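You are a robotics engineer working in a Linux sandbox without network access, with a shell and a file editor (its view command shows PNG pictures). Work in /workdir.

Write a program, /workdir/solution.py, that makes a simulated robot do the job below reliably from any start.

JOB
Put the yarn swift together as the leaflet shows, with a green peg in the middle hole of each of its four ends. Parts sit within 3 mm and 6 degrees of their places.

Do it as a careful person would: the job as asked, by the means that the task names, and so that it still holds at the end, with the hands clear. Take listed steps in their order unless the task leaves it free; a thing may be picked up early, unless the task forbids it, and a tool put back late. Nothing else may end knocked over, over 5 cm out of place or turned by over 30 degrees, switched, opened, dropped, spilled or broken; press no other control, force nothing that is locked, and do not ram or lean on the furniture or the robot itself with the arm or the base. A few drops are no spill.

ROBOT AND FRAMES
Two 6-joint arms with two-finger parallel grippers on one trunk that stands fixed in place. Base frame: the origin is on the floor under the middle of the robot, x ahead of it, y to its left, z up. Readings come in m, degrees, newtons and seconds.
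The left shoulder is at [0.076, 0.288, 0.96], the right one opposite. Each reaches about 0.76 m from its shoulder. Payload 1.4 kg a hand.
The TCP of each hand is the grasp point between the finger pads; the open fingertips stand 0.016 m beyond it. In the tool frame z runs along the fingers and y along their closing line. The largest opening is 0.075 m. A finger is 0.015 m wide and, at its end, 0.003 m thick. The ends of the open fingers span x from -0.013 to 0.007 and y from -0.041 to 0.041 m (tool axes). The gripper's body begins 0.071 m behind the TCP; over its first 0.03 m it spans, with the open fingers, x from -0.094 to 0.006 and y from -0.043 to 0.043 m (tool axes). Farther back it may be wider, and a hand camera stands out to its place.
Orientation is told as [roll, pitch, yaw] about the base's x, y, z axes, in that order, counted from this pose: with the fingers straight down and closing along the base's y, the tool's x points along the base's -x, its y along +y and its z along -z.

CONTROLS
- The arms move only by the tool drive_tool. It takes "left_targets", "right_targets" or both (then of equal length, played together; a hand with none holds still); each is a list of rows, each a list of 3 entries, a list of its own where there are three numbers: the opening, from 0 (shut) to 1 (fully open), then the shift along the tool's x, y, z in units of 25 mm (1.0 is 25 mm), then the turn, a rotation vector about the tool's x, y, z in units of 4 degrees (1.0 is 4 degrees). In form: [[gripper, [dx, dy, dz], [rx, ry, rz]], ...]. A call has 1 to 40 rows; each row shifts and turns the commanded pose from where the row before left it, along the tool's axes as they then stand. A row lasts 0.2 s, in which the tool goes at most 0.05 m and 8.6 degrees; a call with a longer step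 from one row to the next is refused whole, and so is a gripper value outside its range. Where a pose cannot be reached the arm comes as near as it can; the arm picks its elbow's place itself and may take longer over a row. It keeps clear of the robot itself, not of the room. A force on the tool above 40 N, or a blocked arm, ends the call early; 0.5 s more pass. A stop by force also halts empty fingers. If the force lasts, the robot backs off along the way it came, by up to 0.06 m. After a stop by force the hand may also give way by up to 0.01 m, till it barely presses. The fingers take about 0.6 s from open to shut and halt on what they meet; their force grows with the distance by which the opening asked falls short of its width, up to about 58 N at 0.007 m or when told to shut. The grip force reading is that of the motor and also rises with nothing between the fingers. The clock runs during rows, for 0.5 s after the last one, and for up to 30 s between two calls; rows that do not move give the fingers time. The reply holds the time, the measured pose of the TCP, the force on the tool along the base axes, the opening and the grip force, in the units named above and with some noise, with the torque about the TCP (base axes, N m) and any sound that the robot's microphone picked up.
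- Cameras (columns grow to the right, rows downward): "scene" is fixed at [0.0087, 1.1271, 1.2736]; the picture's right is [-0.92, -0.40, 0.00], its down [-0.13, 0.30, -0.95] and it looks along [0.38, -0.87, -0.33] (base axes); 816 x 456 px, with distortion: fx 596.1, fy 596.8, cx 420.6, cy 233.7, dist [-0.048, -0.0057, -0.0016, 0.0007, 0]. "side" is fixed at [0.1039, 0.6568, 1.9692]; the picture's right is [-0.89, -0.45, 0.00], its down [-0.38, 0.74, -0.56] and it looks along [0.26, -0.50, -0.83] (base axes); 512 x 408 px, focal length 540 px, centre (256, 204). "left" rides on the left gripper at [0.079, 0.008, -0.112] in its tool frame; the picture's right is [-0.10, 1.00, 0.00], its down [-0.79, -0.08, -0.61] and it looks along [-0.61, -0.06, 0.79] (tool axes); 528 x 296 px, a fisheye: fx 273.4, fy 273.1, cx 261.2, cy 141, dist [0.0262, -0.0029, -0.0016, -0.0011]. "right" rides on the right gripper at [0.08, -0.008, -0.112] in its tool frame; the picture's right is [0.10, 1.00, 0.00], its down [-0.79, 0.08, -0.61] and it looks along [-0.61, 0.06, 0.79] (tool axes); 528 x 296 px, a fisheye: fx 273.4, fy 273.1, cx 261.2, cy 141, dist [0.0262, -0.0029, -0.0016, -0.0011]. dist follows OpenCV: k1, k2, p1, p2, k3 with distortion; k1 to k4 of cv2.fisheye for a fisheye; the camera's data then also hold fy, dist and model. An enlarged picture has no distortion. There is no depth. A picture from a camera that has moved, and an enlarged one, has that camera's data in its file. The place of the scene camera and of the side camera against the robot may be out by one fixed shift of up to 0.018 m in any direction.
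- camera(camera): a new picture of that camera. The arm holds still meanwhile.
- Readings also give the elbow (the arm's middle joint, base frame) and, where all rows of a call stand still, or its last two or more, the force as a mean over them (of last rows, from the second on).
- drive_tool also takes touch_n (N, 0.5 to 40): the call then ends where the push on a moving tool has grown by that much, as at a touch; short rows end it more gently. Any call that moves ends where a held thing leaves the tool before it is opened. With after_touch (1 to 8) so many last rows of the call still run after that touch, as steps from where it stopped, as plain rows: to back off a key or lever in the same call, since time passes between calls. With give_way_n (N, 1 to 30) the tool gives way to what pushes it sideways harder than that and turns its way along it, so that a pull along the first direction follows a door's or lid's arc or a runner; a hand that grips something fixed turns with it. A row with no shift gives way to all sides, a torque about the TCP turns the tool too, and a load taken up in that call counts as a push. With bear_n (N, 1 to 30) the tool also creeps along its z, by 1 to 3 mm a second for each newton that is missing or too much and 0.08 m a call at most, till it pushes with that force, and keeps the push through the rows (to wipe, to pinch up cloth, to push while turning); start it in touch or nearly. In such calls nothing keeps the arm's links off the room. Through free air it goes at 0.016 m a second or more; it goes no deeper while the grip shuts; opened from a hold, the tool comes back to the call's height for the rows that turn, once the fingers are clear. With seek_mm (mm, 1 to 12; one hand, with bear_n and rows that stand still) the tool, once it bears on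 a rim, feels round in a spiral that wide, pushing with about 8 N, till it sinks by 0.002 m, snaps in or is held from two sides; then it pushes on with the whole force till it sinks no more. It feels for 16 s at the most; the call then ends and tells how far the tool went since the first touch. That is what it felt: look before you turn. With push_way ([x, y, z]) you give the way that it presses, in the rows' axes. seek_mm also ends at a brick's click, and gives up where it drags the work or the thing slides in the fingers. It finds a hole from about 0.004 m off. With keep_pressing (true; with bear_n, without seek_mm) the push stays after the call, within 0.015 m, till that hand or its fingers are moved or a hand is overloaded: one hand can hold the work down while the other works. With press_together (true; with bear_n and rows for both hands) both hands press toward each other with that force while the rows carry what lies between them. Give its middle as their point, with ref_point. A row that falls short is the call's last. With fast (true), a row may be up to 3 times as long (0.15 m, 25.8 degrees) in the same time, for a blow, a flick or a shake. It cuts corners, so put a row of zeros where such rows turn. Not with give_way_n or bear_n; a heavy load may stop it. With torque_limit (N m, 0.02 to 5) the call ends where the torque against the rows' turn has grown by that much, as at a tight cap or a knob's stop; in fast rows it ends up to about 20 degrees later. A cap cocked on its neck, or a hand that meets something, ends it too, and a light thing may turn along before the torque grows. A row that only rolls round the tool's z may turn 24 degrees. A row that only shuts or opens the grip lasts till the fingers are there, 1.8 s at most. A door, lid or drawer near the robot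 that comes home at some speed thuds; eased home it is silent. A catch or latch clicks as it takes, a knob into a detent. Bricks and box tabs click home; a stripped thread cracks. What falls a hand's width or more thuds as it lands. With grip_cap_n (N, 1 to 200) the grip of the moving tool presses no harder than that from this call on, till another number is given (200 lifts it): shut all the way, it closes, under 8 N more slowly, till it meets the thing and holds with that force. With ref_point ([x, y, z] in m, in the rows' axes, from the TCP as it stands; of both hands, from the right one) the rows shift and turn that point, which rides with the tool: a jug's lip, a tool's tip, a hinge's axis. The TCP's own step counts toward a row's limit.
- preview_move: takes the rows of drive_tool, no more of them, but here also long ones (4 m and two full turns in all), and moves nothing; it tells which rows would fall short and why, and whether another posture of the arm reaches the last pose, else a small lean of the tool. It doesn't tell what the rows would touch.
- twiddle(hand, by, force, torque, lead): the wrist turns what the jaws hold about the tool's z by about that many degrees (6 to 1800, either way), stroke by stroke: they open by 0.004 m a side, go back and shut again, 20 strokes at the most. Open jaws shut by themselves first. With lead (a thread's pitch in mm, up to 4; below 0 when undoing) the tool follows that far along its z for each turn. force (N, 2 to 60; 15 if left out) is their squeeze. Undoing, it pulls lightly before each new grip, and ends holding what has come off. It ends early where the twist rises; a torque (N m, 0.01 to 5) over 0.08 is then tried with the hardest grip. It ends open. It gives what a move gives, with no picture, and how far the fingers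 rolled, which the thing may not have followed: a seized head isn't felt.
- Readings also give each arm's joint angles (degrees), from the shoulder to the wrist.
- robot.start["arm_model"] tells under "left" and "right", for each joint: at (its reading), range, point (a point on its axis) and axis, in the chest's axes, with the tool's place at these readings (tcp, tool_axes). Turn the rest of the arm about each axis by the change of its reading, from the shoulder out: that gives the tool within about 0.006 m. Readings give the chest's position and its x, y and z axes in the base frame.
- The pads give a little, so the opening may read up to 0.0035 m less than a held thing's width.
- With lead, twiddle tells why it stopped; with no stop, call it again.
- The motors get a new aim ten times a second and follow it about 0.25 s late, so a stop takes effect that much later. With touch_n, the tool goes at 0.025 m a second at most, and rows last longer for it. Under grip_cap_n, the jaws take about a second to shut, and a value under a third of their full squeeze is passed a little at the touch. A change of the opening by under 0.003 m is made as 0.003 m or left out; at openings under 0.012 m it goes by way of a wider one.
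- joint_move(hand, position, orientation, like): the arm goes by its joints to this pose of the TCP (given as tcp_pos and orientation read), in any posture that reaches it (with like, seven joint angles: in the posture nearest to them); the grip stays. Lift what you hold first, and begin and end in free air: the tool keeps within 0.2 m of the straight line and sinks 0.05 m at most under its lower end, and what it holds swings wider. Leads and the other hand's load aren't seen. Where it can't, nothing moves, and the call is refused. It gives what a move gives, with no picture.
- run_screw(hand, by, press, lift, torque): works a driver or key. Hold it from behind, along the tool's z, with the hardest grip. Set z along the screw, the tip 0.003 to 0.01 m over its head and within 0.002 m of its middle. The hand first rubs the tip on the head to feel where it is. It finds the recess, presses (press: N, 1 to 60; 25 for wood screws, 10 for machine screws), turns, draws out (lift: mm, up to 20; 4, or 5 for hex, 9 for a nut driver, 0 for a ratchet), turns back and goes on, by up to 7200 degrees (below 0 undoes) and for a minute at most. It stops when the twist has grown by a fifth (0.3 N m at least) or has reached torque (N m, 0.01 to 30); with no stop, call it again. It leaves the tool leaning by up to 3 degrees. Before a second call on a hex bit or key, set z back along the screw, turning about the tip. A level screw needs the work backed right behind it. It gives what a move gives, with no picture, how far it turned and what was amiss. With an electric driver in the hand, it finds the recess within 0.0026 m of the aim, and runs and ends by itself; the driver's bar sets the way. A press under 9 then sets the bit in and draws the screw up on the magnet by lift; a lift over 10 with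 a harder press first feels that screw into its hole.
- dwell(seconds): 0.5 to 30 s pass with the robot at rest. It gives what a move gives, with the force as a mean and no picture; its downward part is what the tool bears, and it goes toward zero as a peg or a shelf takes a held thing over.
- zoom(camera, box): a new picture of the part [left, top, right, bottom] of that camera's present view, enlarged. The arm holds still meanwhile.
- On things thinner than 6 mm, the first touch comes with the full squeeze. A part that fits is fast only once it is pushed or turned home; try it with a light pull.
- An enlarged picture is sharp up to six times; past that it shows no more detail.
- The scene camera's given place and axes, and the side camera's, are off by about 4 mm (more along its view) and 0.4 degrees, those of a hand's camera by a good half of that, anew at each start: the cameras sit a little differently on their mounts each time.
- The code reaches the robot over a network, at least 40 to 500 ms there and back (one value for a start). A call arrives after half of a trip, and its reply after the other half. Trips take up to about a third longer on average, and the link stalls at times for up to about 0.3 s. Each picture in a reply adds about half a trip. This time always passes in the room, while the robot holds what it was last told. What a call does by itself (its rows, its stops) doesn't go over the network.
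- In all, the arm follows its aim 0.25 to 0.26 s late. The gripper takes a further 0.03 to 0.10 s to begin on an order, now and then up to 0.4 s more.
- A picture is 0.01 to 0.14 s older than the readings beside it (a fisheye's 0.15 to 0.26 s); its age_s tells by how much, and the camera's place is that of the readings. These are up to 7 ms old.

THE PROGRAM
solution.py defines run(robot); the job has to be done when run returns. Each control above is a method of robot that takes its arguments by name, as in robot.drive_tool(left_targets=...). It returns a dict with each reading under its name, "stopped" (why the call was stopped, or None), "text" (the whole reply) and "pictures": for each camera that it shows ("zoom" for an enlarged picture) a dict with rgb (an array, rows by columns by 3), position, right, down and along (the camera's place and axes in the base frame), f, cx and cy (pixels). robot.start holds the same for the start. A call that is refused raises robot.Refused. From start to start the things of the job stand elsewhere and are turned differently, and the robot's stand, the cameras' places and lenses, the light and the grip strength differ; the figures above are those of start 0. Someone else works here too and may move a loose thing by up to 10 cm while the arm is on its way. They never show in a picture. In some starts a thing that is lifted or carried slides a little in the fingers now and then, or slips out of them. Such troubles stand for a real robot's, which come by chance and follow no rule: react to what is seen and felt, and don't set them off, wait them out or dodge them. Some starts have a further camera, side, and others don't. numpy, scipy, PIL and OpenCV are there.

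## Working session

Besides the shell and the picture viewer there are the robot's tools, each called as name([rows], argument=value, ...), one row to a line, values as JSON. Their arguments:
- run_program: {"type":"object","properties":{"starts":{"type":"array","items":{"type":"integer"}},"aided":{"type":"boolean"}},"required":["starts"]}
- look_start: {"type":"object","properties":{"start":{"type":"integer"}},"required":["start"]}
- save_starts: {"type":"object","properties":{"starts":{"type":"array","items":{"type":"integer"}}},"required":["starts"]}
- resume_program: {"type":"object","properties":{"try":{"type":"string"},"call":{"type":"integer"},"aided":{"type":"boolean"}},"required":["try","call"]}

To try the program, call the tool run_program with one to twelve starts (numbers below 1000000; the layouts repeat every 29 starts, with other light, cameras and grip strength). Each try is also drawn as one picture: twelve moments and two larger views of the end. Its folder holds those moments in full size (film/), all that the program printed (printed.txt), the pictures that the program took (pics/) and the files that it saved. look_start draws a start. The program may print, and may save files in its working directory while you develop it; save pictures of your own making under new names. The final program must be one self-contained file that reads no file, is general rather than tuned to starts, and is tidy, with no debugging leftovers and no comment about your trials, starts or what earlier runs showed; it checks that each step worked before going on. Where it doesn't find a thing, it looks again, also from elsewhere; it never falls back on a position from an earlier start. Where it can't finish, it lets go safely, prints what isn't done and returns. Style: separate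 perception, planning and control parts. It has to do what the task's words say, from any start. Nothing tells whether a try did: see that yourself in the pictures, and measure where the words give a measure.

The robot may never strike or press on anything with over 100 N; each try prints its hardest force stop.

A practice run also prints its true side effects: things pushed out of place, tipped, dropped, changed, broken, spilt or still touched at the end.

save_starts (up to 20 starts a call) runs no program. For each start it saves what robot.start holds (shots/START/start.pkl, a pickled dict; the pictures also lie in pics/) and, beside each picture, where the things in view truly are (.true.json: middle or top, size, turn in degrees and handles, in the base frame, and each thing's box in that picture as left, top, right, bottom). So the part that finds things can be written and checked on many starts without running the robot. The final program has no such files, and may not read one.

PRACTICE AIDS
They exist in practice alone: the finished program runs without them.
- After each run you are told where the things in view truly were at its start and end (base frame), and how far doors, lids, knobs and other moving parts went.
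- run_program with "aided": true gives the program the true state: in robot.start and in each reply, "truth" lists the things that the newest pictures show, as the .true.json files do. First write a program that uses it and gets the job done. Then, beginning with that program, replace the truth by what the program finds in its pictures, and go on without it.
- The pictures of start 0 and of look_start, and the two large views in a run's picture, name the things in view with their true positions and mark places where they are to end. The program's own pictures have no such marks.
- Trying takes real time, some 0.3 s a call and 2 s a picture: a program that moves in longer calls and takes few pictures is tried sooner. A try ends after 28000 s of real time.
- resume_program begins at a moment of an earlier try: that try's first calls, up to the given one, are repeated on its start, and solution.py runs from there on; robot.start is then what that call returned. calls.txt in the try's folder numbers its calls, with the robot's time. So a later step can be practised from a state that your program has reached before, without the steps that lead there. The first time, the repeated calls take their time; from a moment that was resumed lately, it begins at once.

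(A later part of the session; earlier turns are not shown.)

```bash
cd /workdir; sed -n 360,705p src/e_job.py
```

```text
        """Brings the held peg over its place, higher than the seated ones."""
        if not self.travel(self.tool_at(self.level_seat(step), step.gate + PEG_LENGTH + 0.015)):
            raise Mishap(f"the hand did not get over the {step.name}'s place")

    def steady(self, step, handle, plan):
        """Has the other hand hold a seated peg.

        An arm tips at a light touch, and as it springs back it shakes the loose pegs out.
        """
        worker, load = self.hand, self.load
        if worker.pose[1, 3] * SIDES[worker.side] < 0:    # it stands in the other arm's way
            self.carry_over(step)
        self.hand, self.load, self.scene.other_hand = self.hands[plan.arm.side], None, [Item(HAND, worker.pose)]
        try:
            self.take(handle, plan)
        finally:
            self.helper = self.hand, self.load, handle
            self.hand, self.load, self.scene.other_hand = worker, load, [Item(HAND, self.hand.pose)]

    def ease_off(self, step):
        """Moves a held peg in its hole until it hangs just clear of its arm and the arms lie as they did at rest.

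        Arms that drop back level, even by half a degree, can shake the loose pegs out.
        """
        scene, load = self.scene, self.load
        for count in range(10):
            seen = [name for name in self.look() if scene.things[name].doubt[4, 4] < np.radians(0.4)**2]
            tilt = sum((slope - load.slopes[name] for name, slope in scene.slopes().items() if name in seen), 0 * UP)
            lift = Misfit.of(scene.things[step.name], self.seat(step)).height
            lift = np.clip(lift, 0.0, 0.01 if count < 6 else 0.0009)    # in the end, a peg that binds may stay high
            if np.linalg.norm(tilt) < np.radians(0.14 + 0.015 * count) and lift < 0.0018 + 0.0001 * count:
                return
            levelled = swayed(scene.things["disc"].place, np.r_[0, 0, 0, np.cross(UP, tilt)]) @ self.hand.pose
            self.hand.nudge(raised(levelled, 0.0009 - lift), pace=0.002)

    def dismiss_helper(self):
        """Has the other hand level the arm that it holds, let go and wait aside."""
        if not self.helper:
            return
        worker, load = self.hand, self.load
        (self.hand, self.load, handle), self.helper = self.helper, None
        self.scene.other_hand = [Item(HAND, worker.pose)]
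        try:
            if self.load:
                self.ease_off(handle)
                self.leave_in_place(handle)
            else:
                self.hand.move(raised(self.hand.pose, 0.07), pace=0.012)
            self.park()
        finally:
            self.hand, self.load, self.scene.other_hand = worker, load, []

    def prepare(self, step):
        """Plans anew for the held part, since the swift may have been moved; returns whether it is still held.

        It has the arm steadied where that can be done, and sets the part down if this grip will no longer do.
        """
        name, load, scene, seats = step.name, self.load, self.scene, self.seats(step)
        takes = [replace(load.plan, cost=0.0)]
        plans = self.steadied(step, takes)
        if plans:
            load.plan = plans[0]
            self.steady(step, *plans[1:])
            return True
        plan = plan_transfer(takes, seats, scene.besides(name))
        relay = (not plan or plan.cost > CLASH) and name not in PEGS and plan_relay(self.arms, scene, name, takes, seats)
        if relay:
            load.plan = relay[1]
            self.set_down(relay[0])
            return False
        if not plan:
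            raise Unfinished(f"the {name}'s place is out of reach")
        load.plan = plan
        return True

    def approach(self, step):
        """Brings the held part near its seat, to where the camera has a free view of the pin or hole."""
        load, scene = self.load, self.scene
        shape = scene.things[step.name].shape
        if step.name in PEGS:
            if not self.helper and set(PEGS) & set(scene.built):
                self.search_swift()
            self.carry_over(step)
            self.hand.nudge(self.tool_at(self.level_seat(step), step.gate + 0.025), pace=0.02)
            return self.measure(step, close=False)
        poses = [self.tool_at(self.seat(step), step.gate + 0.025) @ shift(y=aside)
                 for aside in ((0.04, -0.04) if step.gate else (0.0,))]
        self.travel(max(poses, key=lambda pose: min(self.hand.arm.margin(pose), 1000 * nearest_gap(
            carry(pose @ load.pose, shape.edges["point"]), scene.besides(step.name, *BOARDS, *scene.built)))))
        return self.measure(step)

    def hover(self, step, aim, misfit):
        """Brings the held part to rest just over its gate, with its leading end at the aim."""
        for count in range(20):
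            height = misfit.height - step.gate
            off = np.linalg.norm(misfit.miss - aim)
            if 0.0015 < height < 0.007 and off < 0.0006 + 0.0001 * count and max(misfit.lean, misfit.twist) < 1.5:
                return
            goal = max(0.0045, 0.25 * height, min(0.012, 0.5 * off))
            self.hand.nudge(shift(*aim) @ self.tool_at(self.level_seat(step), step.gate + goal), pace=0.013)
            misfit = self.measure(step)
        raise Mishap(f"the hand did not come to rest over the {step.name}'s place")

    def dive(self, step, aim):
        """Lowers the hovering part and coaxes it down the bevel; returns how it stands then."""
        push, goal, touching, stalled, last = aim, -0.004, False, 0, np.inf
        for _ in range(8):
            self.hand.nudge(shift(*push) @ self.tool_at(self.seat(step), step.gate + goal), pace=0.015, touching=touching)
            if stalled:
                self.hand.stir(0.001 + 0.0015 * stalled)
            misfit = self.measure(step)
            height, off = misfit.height - step.gate, misfit.miss - aim
            touching, on_flat = height < 0.0012, height > -0.0005
            stalled, last = (stalled + 1) * (touching and height > last - 0.0003), height
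            if height < -0.0055 or on_flat and (stalled or np.linalg.norm(off) > 0.002) or stalled > 2:
                break
            push, goal = (push - off, height - 0.005) if touching else (aim, -0.004)
        return misfit

    def thread(self, step, misfit):
        """Gets the held part started on the pin."""
        aim = np.zeros(2)
        for _ in range(10):
            self.hover(step, aim, misfit)
            misfit = self.dive(step, aim)
            height, off = misfit.height - step.gate, np.linalg.norm(misfit.miss)
            if height < -0.0055:
                return
            if -0.0005 < height < 0.0012:   # on the flat, so it is farther off than the bevel is wide
                aim = 0.7 * aim - 0.6 * unit(misfit.miss) * max(0.0, PIN_BEVEL + 0.0005 - off)
            self.hand.nudge(raised(self.hand.pose, 0.009 - min(height, 0.0)), touching=height < 0.0012)
            misfit = self.measure(step)
        raise Unfinished(f"the {step.name} would not go in")

    def sink(self, step):
        """Lowers the held part the rest of the way and presses it home."""
        height = Misfit.of(self.scene.things[step.name], self.seat(step)).height
        for _ in range(8):
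            self.hand.nudge(self.tool_at(self.seat(step), max(height - 0.022, -0.003)), touching=True)
            if height < 0.019:
                self.hand.press(self.seat(step)[:3, 3], 3.5)
            height = self.measure(step).height
            if height < 0.002:
                return

    def plug_in(self, step):
        """Lowers a peg into its hole by small steps, and turns the arms square with it if they are free.

        A tenon that binds tips the arm instead of sliding in. It is wiggled, and pressed once it is well in;
        the arm has to be level again before the fingers open.
        """
        scene, stalls, presses = self.scene, 0, 0
        for count in range(80):
            misfit = self.measure(step)
            above = Misfit.of(scene.things[step.name], self.level_seat(step)).height
            gap, tipped, askew = misfit.height - step.gate, misfit.height - above, scene.spin * (not self.helper)
            inside, home = gap < -0.005, misfit.height < 0.0022 + 0.0002 * presses
            if home and tipped < 0.0007 and (self.helper or tipped > -0.0012) and abs(askew) < 1.5:
                return
            stalls = (stalls + 1) * (tipped > 0.0009 and not home)
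            if inside and stalls > 1:
                self.hand.press(self.seat(step)[:3, 3], min(3.5 + 1.5 * presses, 8.0))
                stalls, presses = 0, presses + 1
                continue
            lined_up = np.linalg.norm(misfit.miss) < (0.0007 + 0.00002 * count if gap > 0.0005 else 0.0015)
            if gap > 0.0035 or gap > -0.0004 and not (lined_up and misfit.lean < 2):
                goal = step.gate + max(0.002, 0.25 * gap)
            elif stalls:
                goal = above if tipped < 0.002 else misfit.height - 0.0008
            elif gap > -0.002:
                goal = min(above, step.gate) - 0.0011
            elif home:
                goal = max(0.001, misfit.height - 0.0003)
            else:
                goal = max(0.001, above - 0.003)
            wiggle = (-1)**stalls * min(0.0005 * max(stalls - 1, 0), 0.002)
            seat = self.level_seat(step, -np.clip(askew, -5, 5) * inside) @ shift(wiggle)
            if inside:      # what is left of the miss is an error of sight
                seat = shift(*misfit.miss) @ seat
            self.hand.nudge(self.tool_at(seat, goal), pace=0.013 if gap > 0.0035 else 0.003)
        raise Mishap(f"the {step.name} would not go in")

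    def deliver(self, step):
        """Fits the held part, lets go of it and checks that it sits."""
        name, started = step.name, self.is_started(step)
        if not step.gate:
            return self.set_down(self.seat(step))
        if not started and not self.prepare(step):
            return
        misfit = None if started else self.approach(step)
        try:
            if name in PEGS:
                self.plug_in(step)
            else:
                if misfit:
                    self.thread(step, misfit)
                self.sink(step)
        except Mishap:
            if not self.is_started(step):   # once it is in, pulling it out again could upset the swift
                raise
        self.leave_in_place(step)
        self.dismiss_helper()
        self.inspect([step], self.look(unsure=[name]))

    def is_started(self, step):
        """Whether the part is on the pin or in its hole."""
        misfit = Misfit.of(self.scene.things[step.name], self.seat(step))
        return step.name in self.scene.built or (-0.004 < misfit.height < step.gate - 0.004
                                                 and np.linalg.norm(misfit.miss) < 0.005)

    def sits(self, step):
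        item, seat = self.scene.things[step.name], self.seat(step)
        misfit = Misfit.of(item, seat)
        if not step.gate:
            return abs(misfit.height) < 0.004 and np.linalg.norm(misfit.miss) < 0.01 and misfit.lean < 3
        off, sight = item.place - seat[:3, 3], unit(item.place - (self.hand.pose @ self.hand.mount)[:3, 3])
        return np.linalg.norm(off - 0.5 * (off @ sight) * sight) < 0.0027 and misfit.lean < 4.5

    def inspect(self, steps, seen=frozenset()):
        """Looks at parts that should be in place, unless they were just seen there; strikes off those that are not."""
        scene, astray = self.scene, {}

        def unproven(steps, seen):
            shown = [step for step in steps if step.name in seen and seen & self.hosts(step) - {step.name}]
            astray.update({step.name: scene.things[step.name] for step in shown})
            return [step for step in steps if step not in shown or not self.sits(step)]

        steps = unproven(steps, seen)
        if steps:
            self.hand.wait(3.0)
            for seen in itertools.islice(self.views_of_swift(unsure=[step.name for step in steps]), 3):
                steps = unproven(steps, seen)
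                if not steps:
                    break
        for step in steps:
            self.lose(step.name, scene.things[step.name].place)
            if step.name in astray:
                scene.things[step.name] = astray[step.name]

    def recover(self):
        """After a mishap: notes a part that has left the fingers, and gets the hand clear."""
        hand, load = self.hand, self.load
        if load and not self.holds():
            self.load = None
            self.lose(load.name, (hand.pose @ load.pose)[:3, 3])
            hand.set_opening(load.plan.grip.opening)
        hand.move(raised(hand.pose, max(0.0, TABLE + 0.16 - hand.pose[2, 3])), pace=0.012)
        self.dismiss_helper()

    def perform(self, step):
        """Goes on with a part from however things stand, until it is in its place."""
        name, scene, swift_lost = step.name, self.scene, False
        for attempt in range(12):
            if attempt == 4:
                step = replace(step, handles=())    # steadying the arm may be what fails
            try:
                if swift_lost:
                    if self.load and scene.things[name].shape.boxes:    # a bar in the hand would hide the swift
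                        self.put_back()
                    self.search_swift()
                    self.inspect([handle for handle in step.handles if handle.name in scene.built])
                    swift_lost = False
                    if list(scene.built) == ["base"]:
                        self.set_base()
                if not self.load:
                    if name in self.missing():
                        self.search(name)
                    if name in scene.built or not step.gate and self.sits(step):
                        return
                    self.fetch(step)
                if self.load:
                    self.deliver(step)
            except Mishap as mishap:
                print(f"Trying again: {mishap}.")
                swift_lost |= isinstance(mishap, SwiftLost)
                self.recover()
        raise Unfinished(f"the {name} does not sit in its place")

    # ---- the leaflet's steps

    def peg_steps(self):
        """The pegs, nearest first, each with its hole."""
        scene = self.scene
        holes = [(shift(way * PEG_HOLE, 0, BAR_HEIGHT / 2), arm) for arm in ARMS for way in (-1, 1)]
        pegs = sorted(PEGS, key=lambda name: np.linalg.norm(scene.things[name].place - scene.swift[:3, 3]))
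        order = plan_pegs(self.arms, scene, pegs, [scene.place_of(arm) @ place for place, arm in holes])
        steps = {k: Step(name, *holes[k], TENON_LENGTH) for name, k in zip(pegs, order)}
        for k, step in steps.items():
            step.handles = tuple(steps[k ^ other] for other in (1, 2, 3))
        return list(steps.values())

    def set_base(self):
        """Brings the lone base to where there is room to build, and both arms can reach."""
        scene, site = self.scene, plan_site(self.arms, self.scene)
        if site is not None:
            scene.swift, scene.built = site, {}
            self.perform(Step("base", np.eye(4), None, 0.0))
        base = scene.things["base"]
        scene.swift = level(*base.place[:2], TABLE + BAR_HEIGHT / 2, yaw_of(base.pose))
        scene.built["base"] = np.eye(4)

    def build(self):
        scene = self.scene
        if not scene.built:
            for side in SIDES:
                self.use(side)
            self.survey(least=4)
            self.set_base()
        self.perform(Step("cross foot", turn("z", 90), None, PIN_TOP))
        self.perform(Step("disc", shift(z=DISC_SEAT), None, PIN_TOP - BAR_HEIGHT / 2))
        self.perform(Step("lower arm", shift(z=ARM_SEAT), None, PIN_TOP - ARM_SEAT + BAR_HEIGHT / 2))
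        self.perform(Step("upper arm", turn("z", 90), "lower arm", PIN_TOP - ARM_SEAT))
        steps = self.steps = getattr(self, "steps", None) or self.peg_steps()
        for _ in range(6):
            for step in steps:
                self.perform(step)
            self.inspect([step for step in steps if step.name in scene.built])
            if abs(scene.spin) > 3:
                scene.built.pop(steps[-1].name, None)
            if all(name in scene.built for name in PEGS):
                return
        raise Unfinished("the pegs do not stay in their places")

    def undone(self):
        return [name for name in SHAPES if name not in (*BOARDS, *self.scene.built)]

    def withdraw(self):
        """Puts back whatever the hand still holds, and parks it."""
        if self.load:
            with contextlib.suppress(Mishap):
                self.put_back()
        self.dismiss_helper()
        self.park()


def run(robot):
    builder = Builder(robot)
    try:
        builder.build()
        print("The yarn swift is together.")
    except (Unfinished, Mishap, robot.Refused) as reason:
        print(f"Not finished: {reason}. Not in place: {', '.join(builder.undone()) or 'no part that it knows of'}.")
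    try:
        builder.withdraw()
    except (Mishap, robot.Refused) as reason:
        print(f"The hands are not parked: {reason}.")
```

```bash
cd /workdir; cat src/a_geometry.py
```

```text
"""Builds the yarn swift: base, cross foot, bearing disc, two arms, four pegs.

Every part is located by fitting its edge model to a hand camera's picture. The part in
the hand and the place where it belongs are measured in the same picture, so the arm's own
errors drop out. Lengths are in metres, angles in degrees unless a name says otherwise.
"""
import contextlib
import copy
import functools
import itertools
from dataclasses import dataclass, field, replace

import cv2
import numpy as np
from scipy.linalg import block_diag
from scipy.spatial.distance import cdist
from scipy.spatial.transform import Rotation

# ======================================================================================
# Geometry
# ======================================================================================

UP = np.array([0.0, 0.0, 1.0])
FINGERS_DOWN = np.diag([-1.0, 1.0, -1.0])


def rigid(rotation=np.eye(3), position=(0.0, 0.0, 0.0)):
    pose = np.eye(4)
    pose[:3, :3], pose[:3, 3] = rotation, position
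    return pose


def inverse(pose):
    return np.linalg.inv(pose)


def carry(pose, points):
    """The points, given in the pose's frame, in the frame that the pose is given in."""
    return np.asarray(points, float) @ pose[:3, :3].T + pose[:3, 3]


def shift(x=0.0, y=0.0, z=0.0):
    return rigid(position=(x, y, z))


def turn(axis, degrees):
    vector = np.zeros(3)
    vector["xyz".index(axis)] = np.radians(degrees)
    return rigid(cv2.Rodrigues(vector)[0])


def twist(vector):
    """The pose made of a shift (first three entries) and a rotation vector in radians."""
    return rigid(cv2.Rodrigues(np.asarray(vector[3:], float))[0], vector[:3])


def untwist(pose):
    return np.r_[pose[:3, 3], Rotation.from_matrix(pose[:3, :3]).as_rotvec()]


def swayed(pivot, vector):
    """The motion that shifts the pivot and turns about it, along the room's axes."""
    return shift(*pivot) @ twist(vector) @ shift(*-pivot)


def sway_between(first, second):
    return np.r_[second[:3, 3] - first[:3, 3], untwist(second @ inverse(first))[3:]]


def level(x, y, z, yaw=0.0):
    return shift(x, y, z) @ turn("z", yaw)


def raised(pose, height):
    return shift(z=height) @ pose


def pointing(tilt):
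    """A tool frame whose fingers lean from straight down toward +x by tilt."""
    return turn("y", -tilt) @ rigid(FINGERS_DOWN)


def yaw_of(pose):
    return np.degrees(np.arctan2(pose[1, 0], pose[0, 0]))


def lean_of(pose):
    """The angle between the pose's z axis and the vertical, either way up."""
    return np.degrees(np.arccos(min(1.0, abs(pose[2, 2]))))


def wrap(angle, period=360.0):
    return (angle + period / 2) % period - period / 2


def unit(vectors):
    vectors = np.asarray(vectors, float)
    return vectors / (np.linalg.norm(vectors, axis=-1, keepdims=True) + 1e-12)


def apart(first, second):
    """Distance and angle between two poses."""
    step = untwist(inverse(first) @ second)
    return np.linalg.norm(step[:3]), np.degrees(np.linalg.norm(step[3:]))


def spread(xy, z, lean, yaw):
    """Standard deviations of a pose, from millimetres and degrees."""
    return np.r_[np.r_[np.ones(2) * xy, z] / 1000, np.radians(np.r_[np.ones(2) * lean, yaw])]


# ======================================================================================
# The robot
# ======================================================================================

ARM_ROOT = {"left": np.array([0.06, 0.3, 0.96]), "right": np.array([0.06, -0.3, 0.96])}
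SHOULDER_OUT, UPPER_ARM, FOREARM, WRIST_DROP = 0.02, 0.264, (0.245, 0.06), 0.074
TCP_FROM_WRIST = np.array([-0.044, 0.0, -0.1662])
CAMERA_PLACE = np.array([0.079, 0.0, -0.112])   # in the tool frame
JOINT_RANGE = np.array([[-140, 140], [-48, 118], [16, 175], [-88, 88], [-88, 88], [-118, 118]])
JOINT_STIFFNESS = np.array([160, 160, 160, 30, 30, 30])     # newton metres a radian
JOINT_PLAY = np.array([0.08, 0.33, 0.13, 0.1, 0.12, 0.06])  # by which friction makes a joint trail its aim
FULL_OPENING = 0.075


def links(side, joints):
    """The poses of forearm, wrist and tool at these joint angles: swing, shoulder, elbow, pitch, roll, twist."""
    swing, shoulder, elbow, pitch, roll, spin = joints
    forearm = (level(*ARM_ROOT[side], swing) @ shift(SHOULDER_OUT) @ turn("y", shoulder)
               @ shift(z=UPPER_ARM) @ turn("y", elbow - 90))
    wrist = forearm @ shift(FOREARM[0], 0, FOREARM[1]) @ turn("y", pitch - 90) @ shift(z=-WRIST_DROP)
    return forearm, wrist, wrist @ turn("x", roll) @ turn("z", spin) @ rigid(FINGERS_DOWN, TCP_FROM_WRIST)


def forward(side, joints):
    return links(side, joints)[-1]


def joints_of(side, poses):
    """Joint angles for one or many tool poses, and how far each is from a stretched arm."""
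    hand = poses[..., :3, :3] @ FINGERS_DOWN
    wrist = poses[..., :3, 3] - hand @ TCP_FROM_WRIST - ARM_ROOT[side]
    swing = np.arctan2(wrist[..., 1], wrist[..., 0])
    c, s = np.cos(swing), np.sin(swing)
    outward = c[..., None] * hand[..., 0, :] + s[..., None] * hand[..., 1, :]
    across = c[..., None] * hand[..., 1, :] - s[..., None] * hand[..., 0, :]
    slope = np.arctan2(outward[..., 2], hand[..., 2, 2])
    roll = np.arcsin(np.clip(-across[..., 2], -1, 1))
    spin = np.arctan2(across[..., 0], across[..., 1])
    out = np.hypot(wrist[..., 0], wrist[..., 1]) - SHOULDER_OUT + WRIST_DROP * np.sin(slope)
    up = wrist[..., 2] + WRIST_DROP * np.cos(slope)
    span, forearm = np.hypot(out, up), np.hypot(*FOREARM)
    bend = np.arccos(np.clip((span**2 - UPPER_ARM**2 - forearm**2) / (2 * UPPER_ARM * forearm), -1, 1))
    shoulder = np.arctan2(out, up) - np.arctan2(forearm * np.sin(bend), UPPER_ARM + forearm * np.cos(bend))
    elbow = bend + np.arctan2(FOREARM[1], FOREARM[0])
    joints = np.stack([swing, shoulder, elbow, np.pi + slope - shoulder - elbow, roll, spin], axis=-1)
    return np.degrees(joints), UPPER_ARM + forearm - span


# Balls that enclose the forearm, the wrist and the hand, in their frames: x, y, z and radius in millimetres.
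ARM_BALLS = [[(0, 0, 60, 88), (90, 0, 65, 50), (165, 0, 68, 42), (250, 0, 60, 52)],
             [(0, 0, 14, 40), (73, 0, 9, 42)],
             [(-44, 0, -140, 40), (-70, 40, -85, 35), (-70, -40, -85, 35), (-5, 0, -15, 45), (75, 0, -115, 25)]]


def arm_balls(side, poses):
    """Centres and radii of balls that enclose an arm with its tool at each of these poses."""
    return np.concatenate([np.c_[carry(link, balls[:, :3]), balls[:, 3]]
                           for joints in joints_of(side, poses)[0]
                           for link, balls in zip(links(side, joints), (np.array(part) / 1000 for part in ARM_BALLS))])


def balls_gap(first, second):
    return (cdist(first[:, :3], second[:, :3]) - first[:, 3:] - second[:, 3]).min()


class ArmModel:
    """An arm's kinematics and its errors (degrees and millimetres), as far as its camera has revealed them.

    Joint offsets and shifts of tool and base last; a small sway of the tool comes and goes with the posture.
    """
    OFFSETS, TOOL, BASE, SWAY = slice(0, 6), slice(6, 9), slice(9, 12), slice(12, 18)

    def __init__(self, side):
        self.side, self.errors = side, np.zeros(18)

    def _parts(self, errors):
        sway = twist(errors[self.SWAY] * spread(1, 1, 1, 1))
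        return errors[self.OFFSETS], shift(*errors[self.TOOL] / 1000), sway[:3, :3], sway[:3, 3] + errors[self.BASE] / 1000

    def true_pose(self, read, change=0.0):
        offsets, tool, rotation, displacement = self._parts(self.errors + change)
        pose = forward(self.side, joints_of(self.side, read)[0] + offsets) @ tool
        return rigid(rotation @ pose[:3, :3], pose[:3, 3] + displacement)

    def read_joints(self, poses):
        offsets, tool, rotation, displacement = self._parts(self.errors)
        poses = np.array(poses)
        poses[..., :3, :3], poses[..., :3, 3] = rotation.T @ poses[..., :3, :3], poses[..., :3, 3] - displacement
        joints, slack = joints_of(self.side, poses @ inverse(tool))
        return joints - offsets, slack

    def read_pose(self, pose):
        return forward(self.side, self.read_joints(pose)[0])

    def joint_errors(self, read):
        """By how much the true joint angles differ from their readings at this pose."""
        return joints_of(self.side, self.true_pose(read))[0] - joints_of(self.side, read)[0]

    def margin(self, poses):
        """The room left at each pose, true or as read: degrees to a joint's stop, or millimetres of stretch."""
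        joints, slack = (np.array(both) for both in zip(self.read_joints(poses), joints_of(self.side, poses)))
        room = np.minimum(joints - JOINT_RANGE[:, 0], JOINT_RANGE[:, 1] - joints)
        return np.minimum(room.min(axis=-1), 1000 * slack).min(axis=0)

    def sensitivity(self, read):
        """How the tool's true pose changes with each of the errors."""
        pose, steps = self.true_pose(read), np.eye(len(self.errors))
        return np.array([sway_between(pose, self.true_pose(read, 0.01 * step)) / 0.01 for step in steps]).T


# A finger's cross-sections along the tool's z: (z, rear x, front x, thickness).
FINGER_SECTIONS = [(0.016, -0.013, 0.005, 0.003), (0.0, -0.022, 0.006, 0.007),
                   (-0.02, -0.036, 0.006, 0.014), (-0.058, -0.08, 0.006, 0.029),
                   (-0.075, -0.094, 0.006, 0.029)]
PALM = ((-0.094, -0.048, -0.2), (0.006, 0.048, -0.064))


def corners(low, high):
    return np.array(list(itertools.product(*zip(low, high))), float)


def gripper_hulls(opening):
    """Convex pieces of the gripper in the tool frame, each as its corner points."""
    hulls = [corners(*PALM)]
    for sign in (-1, 1):
        rings = [[(x, sign * (opening / 2 + y), z) for x in (rear, front) for y in (0, thick)]
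                 for z, rear, front, thick in FINGER_SECTIONS]
        hulls += [np.array(a + b) for a, b in zip(rings, rings[1:])]
    return hulls


def gripper_points(opening):
    """Points on the fingers, and on the palm, wrist and camera, in the tool frame."""
    z, rear, front, thick = np.array(FINGER_SECTIONS[::-1]).T
    fingers = [(x, sign * (opening / 2 + y), height)
               for height in np.arange(0.016, -0.07, -0.006) for sign in (-1, 1)
               for x in np.linspace(np.interp(height, z, rear), np.interp(height, z, front), 5)
               for y in (0, np.interp(height, z, thick))]
    palm = itertools.product(np.linspace(-0.094, 0.006, 7), np.linspace(-0.048, 0.048, 7),
                             np.linspace(-0.27, -0.064, 10))
    camera = itertools.product(np.linspace(0.02, 0.096, 6), (-0.022, 0, 0.022), (-0.128, -0.112, -0.096))
    return np.array(fingers), np.array(list(palm) + list(camera))


# ======================================================================================
# The parts
# ======================================================================================

TABLE = 0.74
BAR_WIDTH, BAR_HEIGHT, NOTCH_WIDTH, NOTCH_BEVEL = 0.034, 0.018, 0.0346, 0.0015
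FOOT_LENGTH, ARM_LENGTH = 0.24, 0.32
BORE_RADIUS, HOLE_RADIUS, HOLE_OFFSETS = 0.0053, 0.005, (0.07, 0.105, 0.14)
PIN_RADIUS, PIN_TOP, PIN_BEVEL = 0.005, 0.051, 0.002
DISC_RADIUS, DISC_HEIGHT, DISC_BEVEL = 0.024, 0.012, 0.001
PEG_RADIUS, PEG_LENGTH, TENON_RADIUS, TENON_LENGTH = 0.0079, 0.085, 0.0048, 0.017
BOARD_SIZE, RAIL_TOP, SOCKET_TOP = (0.33, 0.25, 0.006), 0.014, 0.024

WOOD, DARK, GREEN, SHADED, WHITE, SLATE, STEEL = range(7)
EDGE = np.dtype([("point", float, 3), ("tangent", float, 3), ("face", float, 3),
                 ("other_face", float, 3), ("colour", int), ("hole", bool), ("kind", int)])


def edge_samples(points, tangents, face, other_face, colour, hole=False):
    """Points along an edge between two faces; edges between like faces are of one kind."""
    samples = np.zeros(len(points), EDGE)
    for name, value in zip(EDGE.names, (points, tangents, face, other_face, colour, hole)):
        samples[name] = value
    samples["kind"] = hash((colour, *np.round(np.r_[samples["face"][0], samples["other_face"][0]], 2)))
    return samples


def straight_edge(start, end, face, other_face, colour, spacing=0.002):
    start, run = np.asarray(start, float), np.subtract(end, start)
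    count = max(1, round(np.linalg.norm(run) / spacing))
    shares = (np.arange(count)[:, None] + 0.5) / count
    return edge_samples(start + shares * run, unit(run), face, other_face, colour)


def round_edge(centre, radius, face, other_face, colour, hole=False):
    """A circle about z; each of its two faces is given as (radial, axial) normal."""
    count = int(np.clip(radius / (0.00015 if colour in (GREEN, SHADED) else 0.00025), 20, 72))
    angles = (np.arange(count) + 0.5) * 2 * np.pi / count
    radial = np.c_[np.cos(angles), np.sin(angles), 0 * angles]
    normals = [unit(out * radial + up * UP) for out, up in (face, other_face)]
    return edge_samples(centre + radius * radial, np.cross(UP, radial), *normals, colour, hole)


def hole_rims(x, radius, bottom, top, colour):
    return [round_edge((x, 0, z), radius, (0, way), (-1, 0), colour, hole=True)
            for z, way in ((bottom, -1), (top, 1))]


@dataclass(eq=False)
class Shape:
    """Sharp edges, and the solids (boxes, and cylinders about z) that a part is made of."""
    colour: int
    edges: np.ndarray
    boxes: list = field(default_factory=list)        # (low corner, high corner)
    cylinders: list = field(default_factory=list)    # (radius, bottom, top, colour)

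    def bounds(self):
        return self.edges["point"].min(axis=0), self.edges["point"].max(axis=0)

    def outline(self, eye):
        """The edges, with the lines at which the cylinders curve out of sight."""
        pieces, distance = [self.edges], np.hypot(eye[0], eye[1])
        toward = unit([eye[0], eye[1], 0.0])
        for (radius, bottom, top, colour), sign in itertools.product(self.cylinders, (-1, 1)):
            if distance > radius:
                share = radius / distance
                out = share * toward + sign * np.sqrt(1 - share**2) * np.cross(UP, toward)
                pieces.append(straight_edge(radius * out + bottom * UP, radius * out + top * UP,
                                            unit(out + 0.2 * toward), unit(out - 0.2 * toward),
                                            colour, spacing=0.001))
        return np.concatenate(pieces)

    def distance(self, points):
        """How far each point is from the part; below zero inside it."""
        gaps = [np.maximum(low - points, points - high) for low, high in self.boxes]
        gaps += [np.c_[np.hypot(points[:, 0], points[:, 1]) - radius,
                       np.maximum(bottom - points[:, 2], points[:, 2] - top)]
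                 for radius, bottom, top, _ in self.cylinders]
        return np.min([np.linalg.norm(np.maximum(gap, 0), axis=1) + np.minimum(gap.max(axis=1), 0)
                       for gap in gaps], axis=0)

    def hides(self, points, eye):
        """Whether the sight line from each point to the eye passes through the part."""
        rays = eye - points
        rays[abs(rays) < 1e-9] = 1e-9
        hidden = np.zeros(len(points), bool)
        for low, high in self.boxes:
            a, b = (low - points) / rays, (high - points) / rays
            enter, leave = np.minimum(a, b).max(axis=1), np.maximum(a, b).min(axis=1)
            hidden |= (leave > np.maximum(enter, 0)) & (enter < 1)
        for radius, bottom, top, _ in self.cylinders:
            square = (rays[:, :2]**2).sum(axis=1)
            middle = -(points[:, :2] * rays[:, :2]).sum(axis=1) / square
            half = middle**2 - ((points[:, :2]**2).sum(axis=1) - radius**2) / square
            root = np.sqrt(np.maximum(half, 0))
            a, b = (bottom - points[:, 2]) / rays[:, 2], (top - points[:, 2]) / rays[:, 2]
            enter = np.maximum(middle - root, np.minimum(a, b))
            leave = np.minimum(middle + root, np.maximum(a, b))
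            hidden |= (half > 0) & (leave > np.maximum(enter, 0)) & (enter < 1)
        return hidden


def bar_shape(length, colour, notch_up, holes=(), pin=False):
    """A bar along x with a half-lap notch; the origin is the middle of the notch's floor."""
    w, h, n, b = BAR_WIDTH / 2, BAR_HEIGHT / 2, NOTCH_WIDTH / 2, NOTCH_BEVEL
    way, end = (1 if notch_up else -1), length / 2
    half = [(end, -h), (end, h), (n + b, h), (n, h - b), (n, 0)]
    profile = np.array([(x, 0, way * z) for x, z in half + [(-x, z) for x, z in half[::-1]]])
    runs = np.roll(profile, -1, axis=0) - profile
    normals = way * unit(np.cross((0, 1, 0), runs))
    edges, side = [], np.array([0, w, 0])
    for i, (point, run, normal) in enumerate(zip(profile, runs, normals)):
        edges += [straight_edge(point + s * side, point + run + s * side, normal, (0, s, 0), colour)
                  for s in (-1, 1)]
        if point[2] != 0:
            edges.append(straight_edge(point - side, point + side, normals[i - 1], normal, colour))
    for x in holes:
        edges += hole_rims(x, HOLE_RADIUS, -h, h, colour) + hole_rims(-x, HOLE_RADIUS, -h, h, colour)
    cylinders = []
    if pin:
        cylinders = [(PIN_RADIUS, 0.0, PIN_TOP - PIN_BEVEL, STEEL)]
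        edges += [round_edge((0, 0, PIN_TOP - PIN_BEVEL), PIN_RADIUS, (1, 1), (1, 0), STEEL),
                  round_edge((0, 0, PIN_TOP), PIN_RADIUS - PIN_BEVEL, (0, 1), (1, 1), STEEL)]
    else:
        edges += hole_rims(0.0, BORE_RADIUS, *sorted((0.0, -way * h)), colour)
    blocks = [(-end, end, -h, 0), (n + b, end, 0, h), (-end, -n - b, 0, h),
              (n, n + b, 0, h - b), (-n - b, -n, 0, h - b)]
    boxes = [(np.array([x0, -w, min(way * z0, way * z1)]), np.array([x1, w, max(way * z0, way * z1)]))
             for x0, x1, z0, z1 in blocks]
    return Shape(colour, np.concatenate(edges), boxes, cylinders)


def disc_shape():
    """The bearing disc about z; the origin is its middle."""
    h, b, edges = DISC_HEIGHT / 2, DISC_BEVEL, []
    for way in (-1, 1):
        edges += [round_edge((0, 0, way * h), DISC_RADIUS - b, (0, way), (1, way), WHITE),
                  round_edge((0, 0, way * (h - b)), DISC_RADIUS, (1, way), (1, 0), WHITE),
                  round_edge((0, 0, way * (h - b)), BORE_RADIUS, (0, way), (-1, 0), WHITE, hole=True)]
    return Shape(WHITE, np.concatenate(edges), cylinders=[(DISC_RADIUS, b - h, h - b, WHITE)])


def peg_shape(tenon):
    """A peg along z; the origin is the middle of its shoulder, with the tenon below."""
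    b, tip, top = 0.001, 0.0015, SHADED if tenon else GREEN     # a peg in the hand has its top in the shade
    edges = [round_edge((0, 0, PEG_LENGTH), PEG_RADIUS - b, (0, 1), (1, 1), top),
             round_edge((0, 0, PEG_LENGTH - b), PEG_RADIUS, (1, 1), (1, 0), top),
             round_edge((0, 0, 0), PEG_RADIUS, (0, -1), (1, 0), GREEN)]
    cylinders = [(PEG_RADIUS, 0.0, PEG_LENGTH - b, GREEN)]
    if tenon:
        edges += [round_edge((0, 0, tip - TENON_LENGTH), TENON_RADIUS, (1, -1), (1, 0), WOOD),
                  round_edge((0, 0, -TENON_LENGTH), TENON_RADIUS - tip, (0, -1), (1, -1), WOOD)]
        cylinders.append((TENON_RADIUS, tip - TENON_LENGTH, 0.0, WOOD))
    return Shape(GREEN, np.concatenate(edges), cylinders=cylinders)


def board_shape():
    """The slate-coloured top of a parts board; the origin is its middle."""
    x, y = BOARD_SIZE[0] / 2, BOARD_SIZE[1] / 2
    ring = np.array([(x, y, 0), (-x, y, 0), (-x, -y, 0), (x, -y, 0)])
    edges = [straight_edge(a, b, UP, unit(0.1 * unit(a + b) - UP), SLATE, spacing=0.005)
             for a, b in zip(ring, np.roll(ring, -1, axis=0))]
    return Shape(SLATE, np.concatenate(edges), [(np.array([-x, -y, -BOARD_SIZE[2]]), np.array([x, y, -0.001]))])


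BASE = bar_shape(FOOT_LENGTH, DARK, True, pin=True)
FOOT = bar_shape(FOOT_LENGTH, DARK, False)
LOWER_ARM = bar_shape(ARM_LENGTH, WOOD, True, HOLE_OFFSETS)
UPPER_ARM_BAR = bar_shape(ARM_LENGTH, WOOD, False, HOLE_OFFSETS)
DISC, BOARD = disc_shape(), board_shape()
PEG, SEATED_PEG = peg_shape(tenon=True), peg_shape(tenon=False)
LYING = turn("y", 90)   # lays a peg on its side, with its top toward +x
SOCKET = Shape(SLATE, SEATED_PEG.edges, cylinders=[(0.01, BOARD_SIZE[2] - SOCKET_TOP, 0.0, SLATE)])
HAND = Shape(SLATE, SEATED_PEG.edges, [np.array(box) for box in (
    PALM, ((0.0, -0.022, -0.128), (0.096, 0.022, -0.096)), ((-0.04, -0.02, -0.064), (0.006, 0.02, 0.016)))])
PEGS_SWEEP = Shape(GREEN, SEATED_PEG.edges, cylinders=[(HOLE_OFFSETS[1] + PEG_RADIUS, 0.0, PEG_LENGTH, GREEN)])
```

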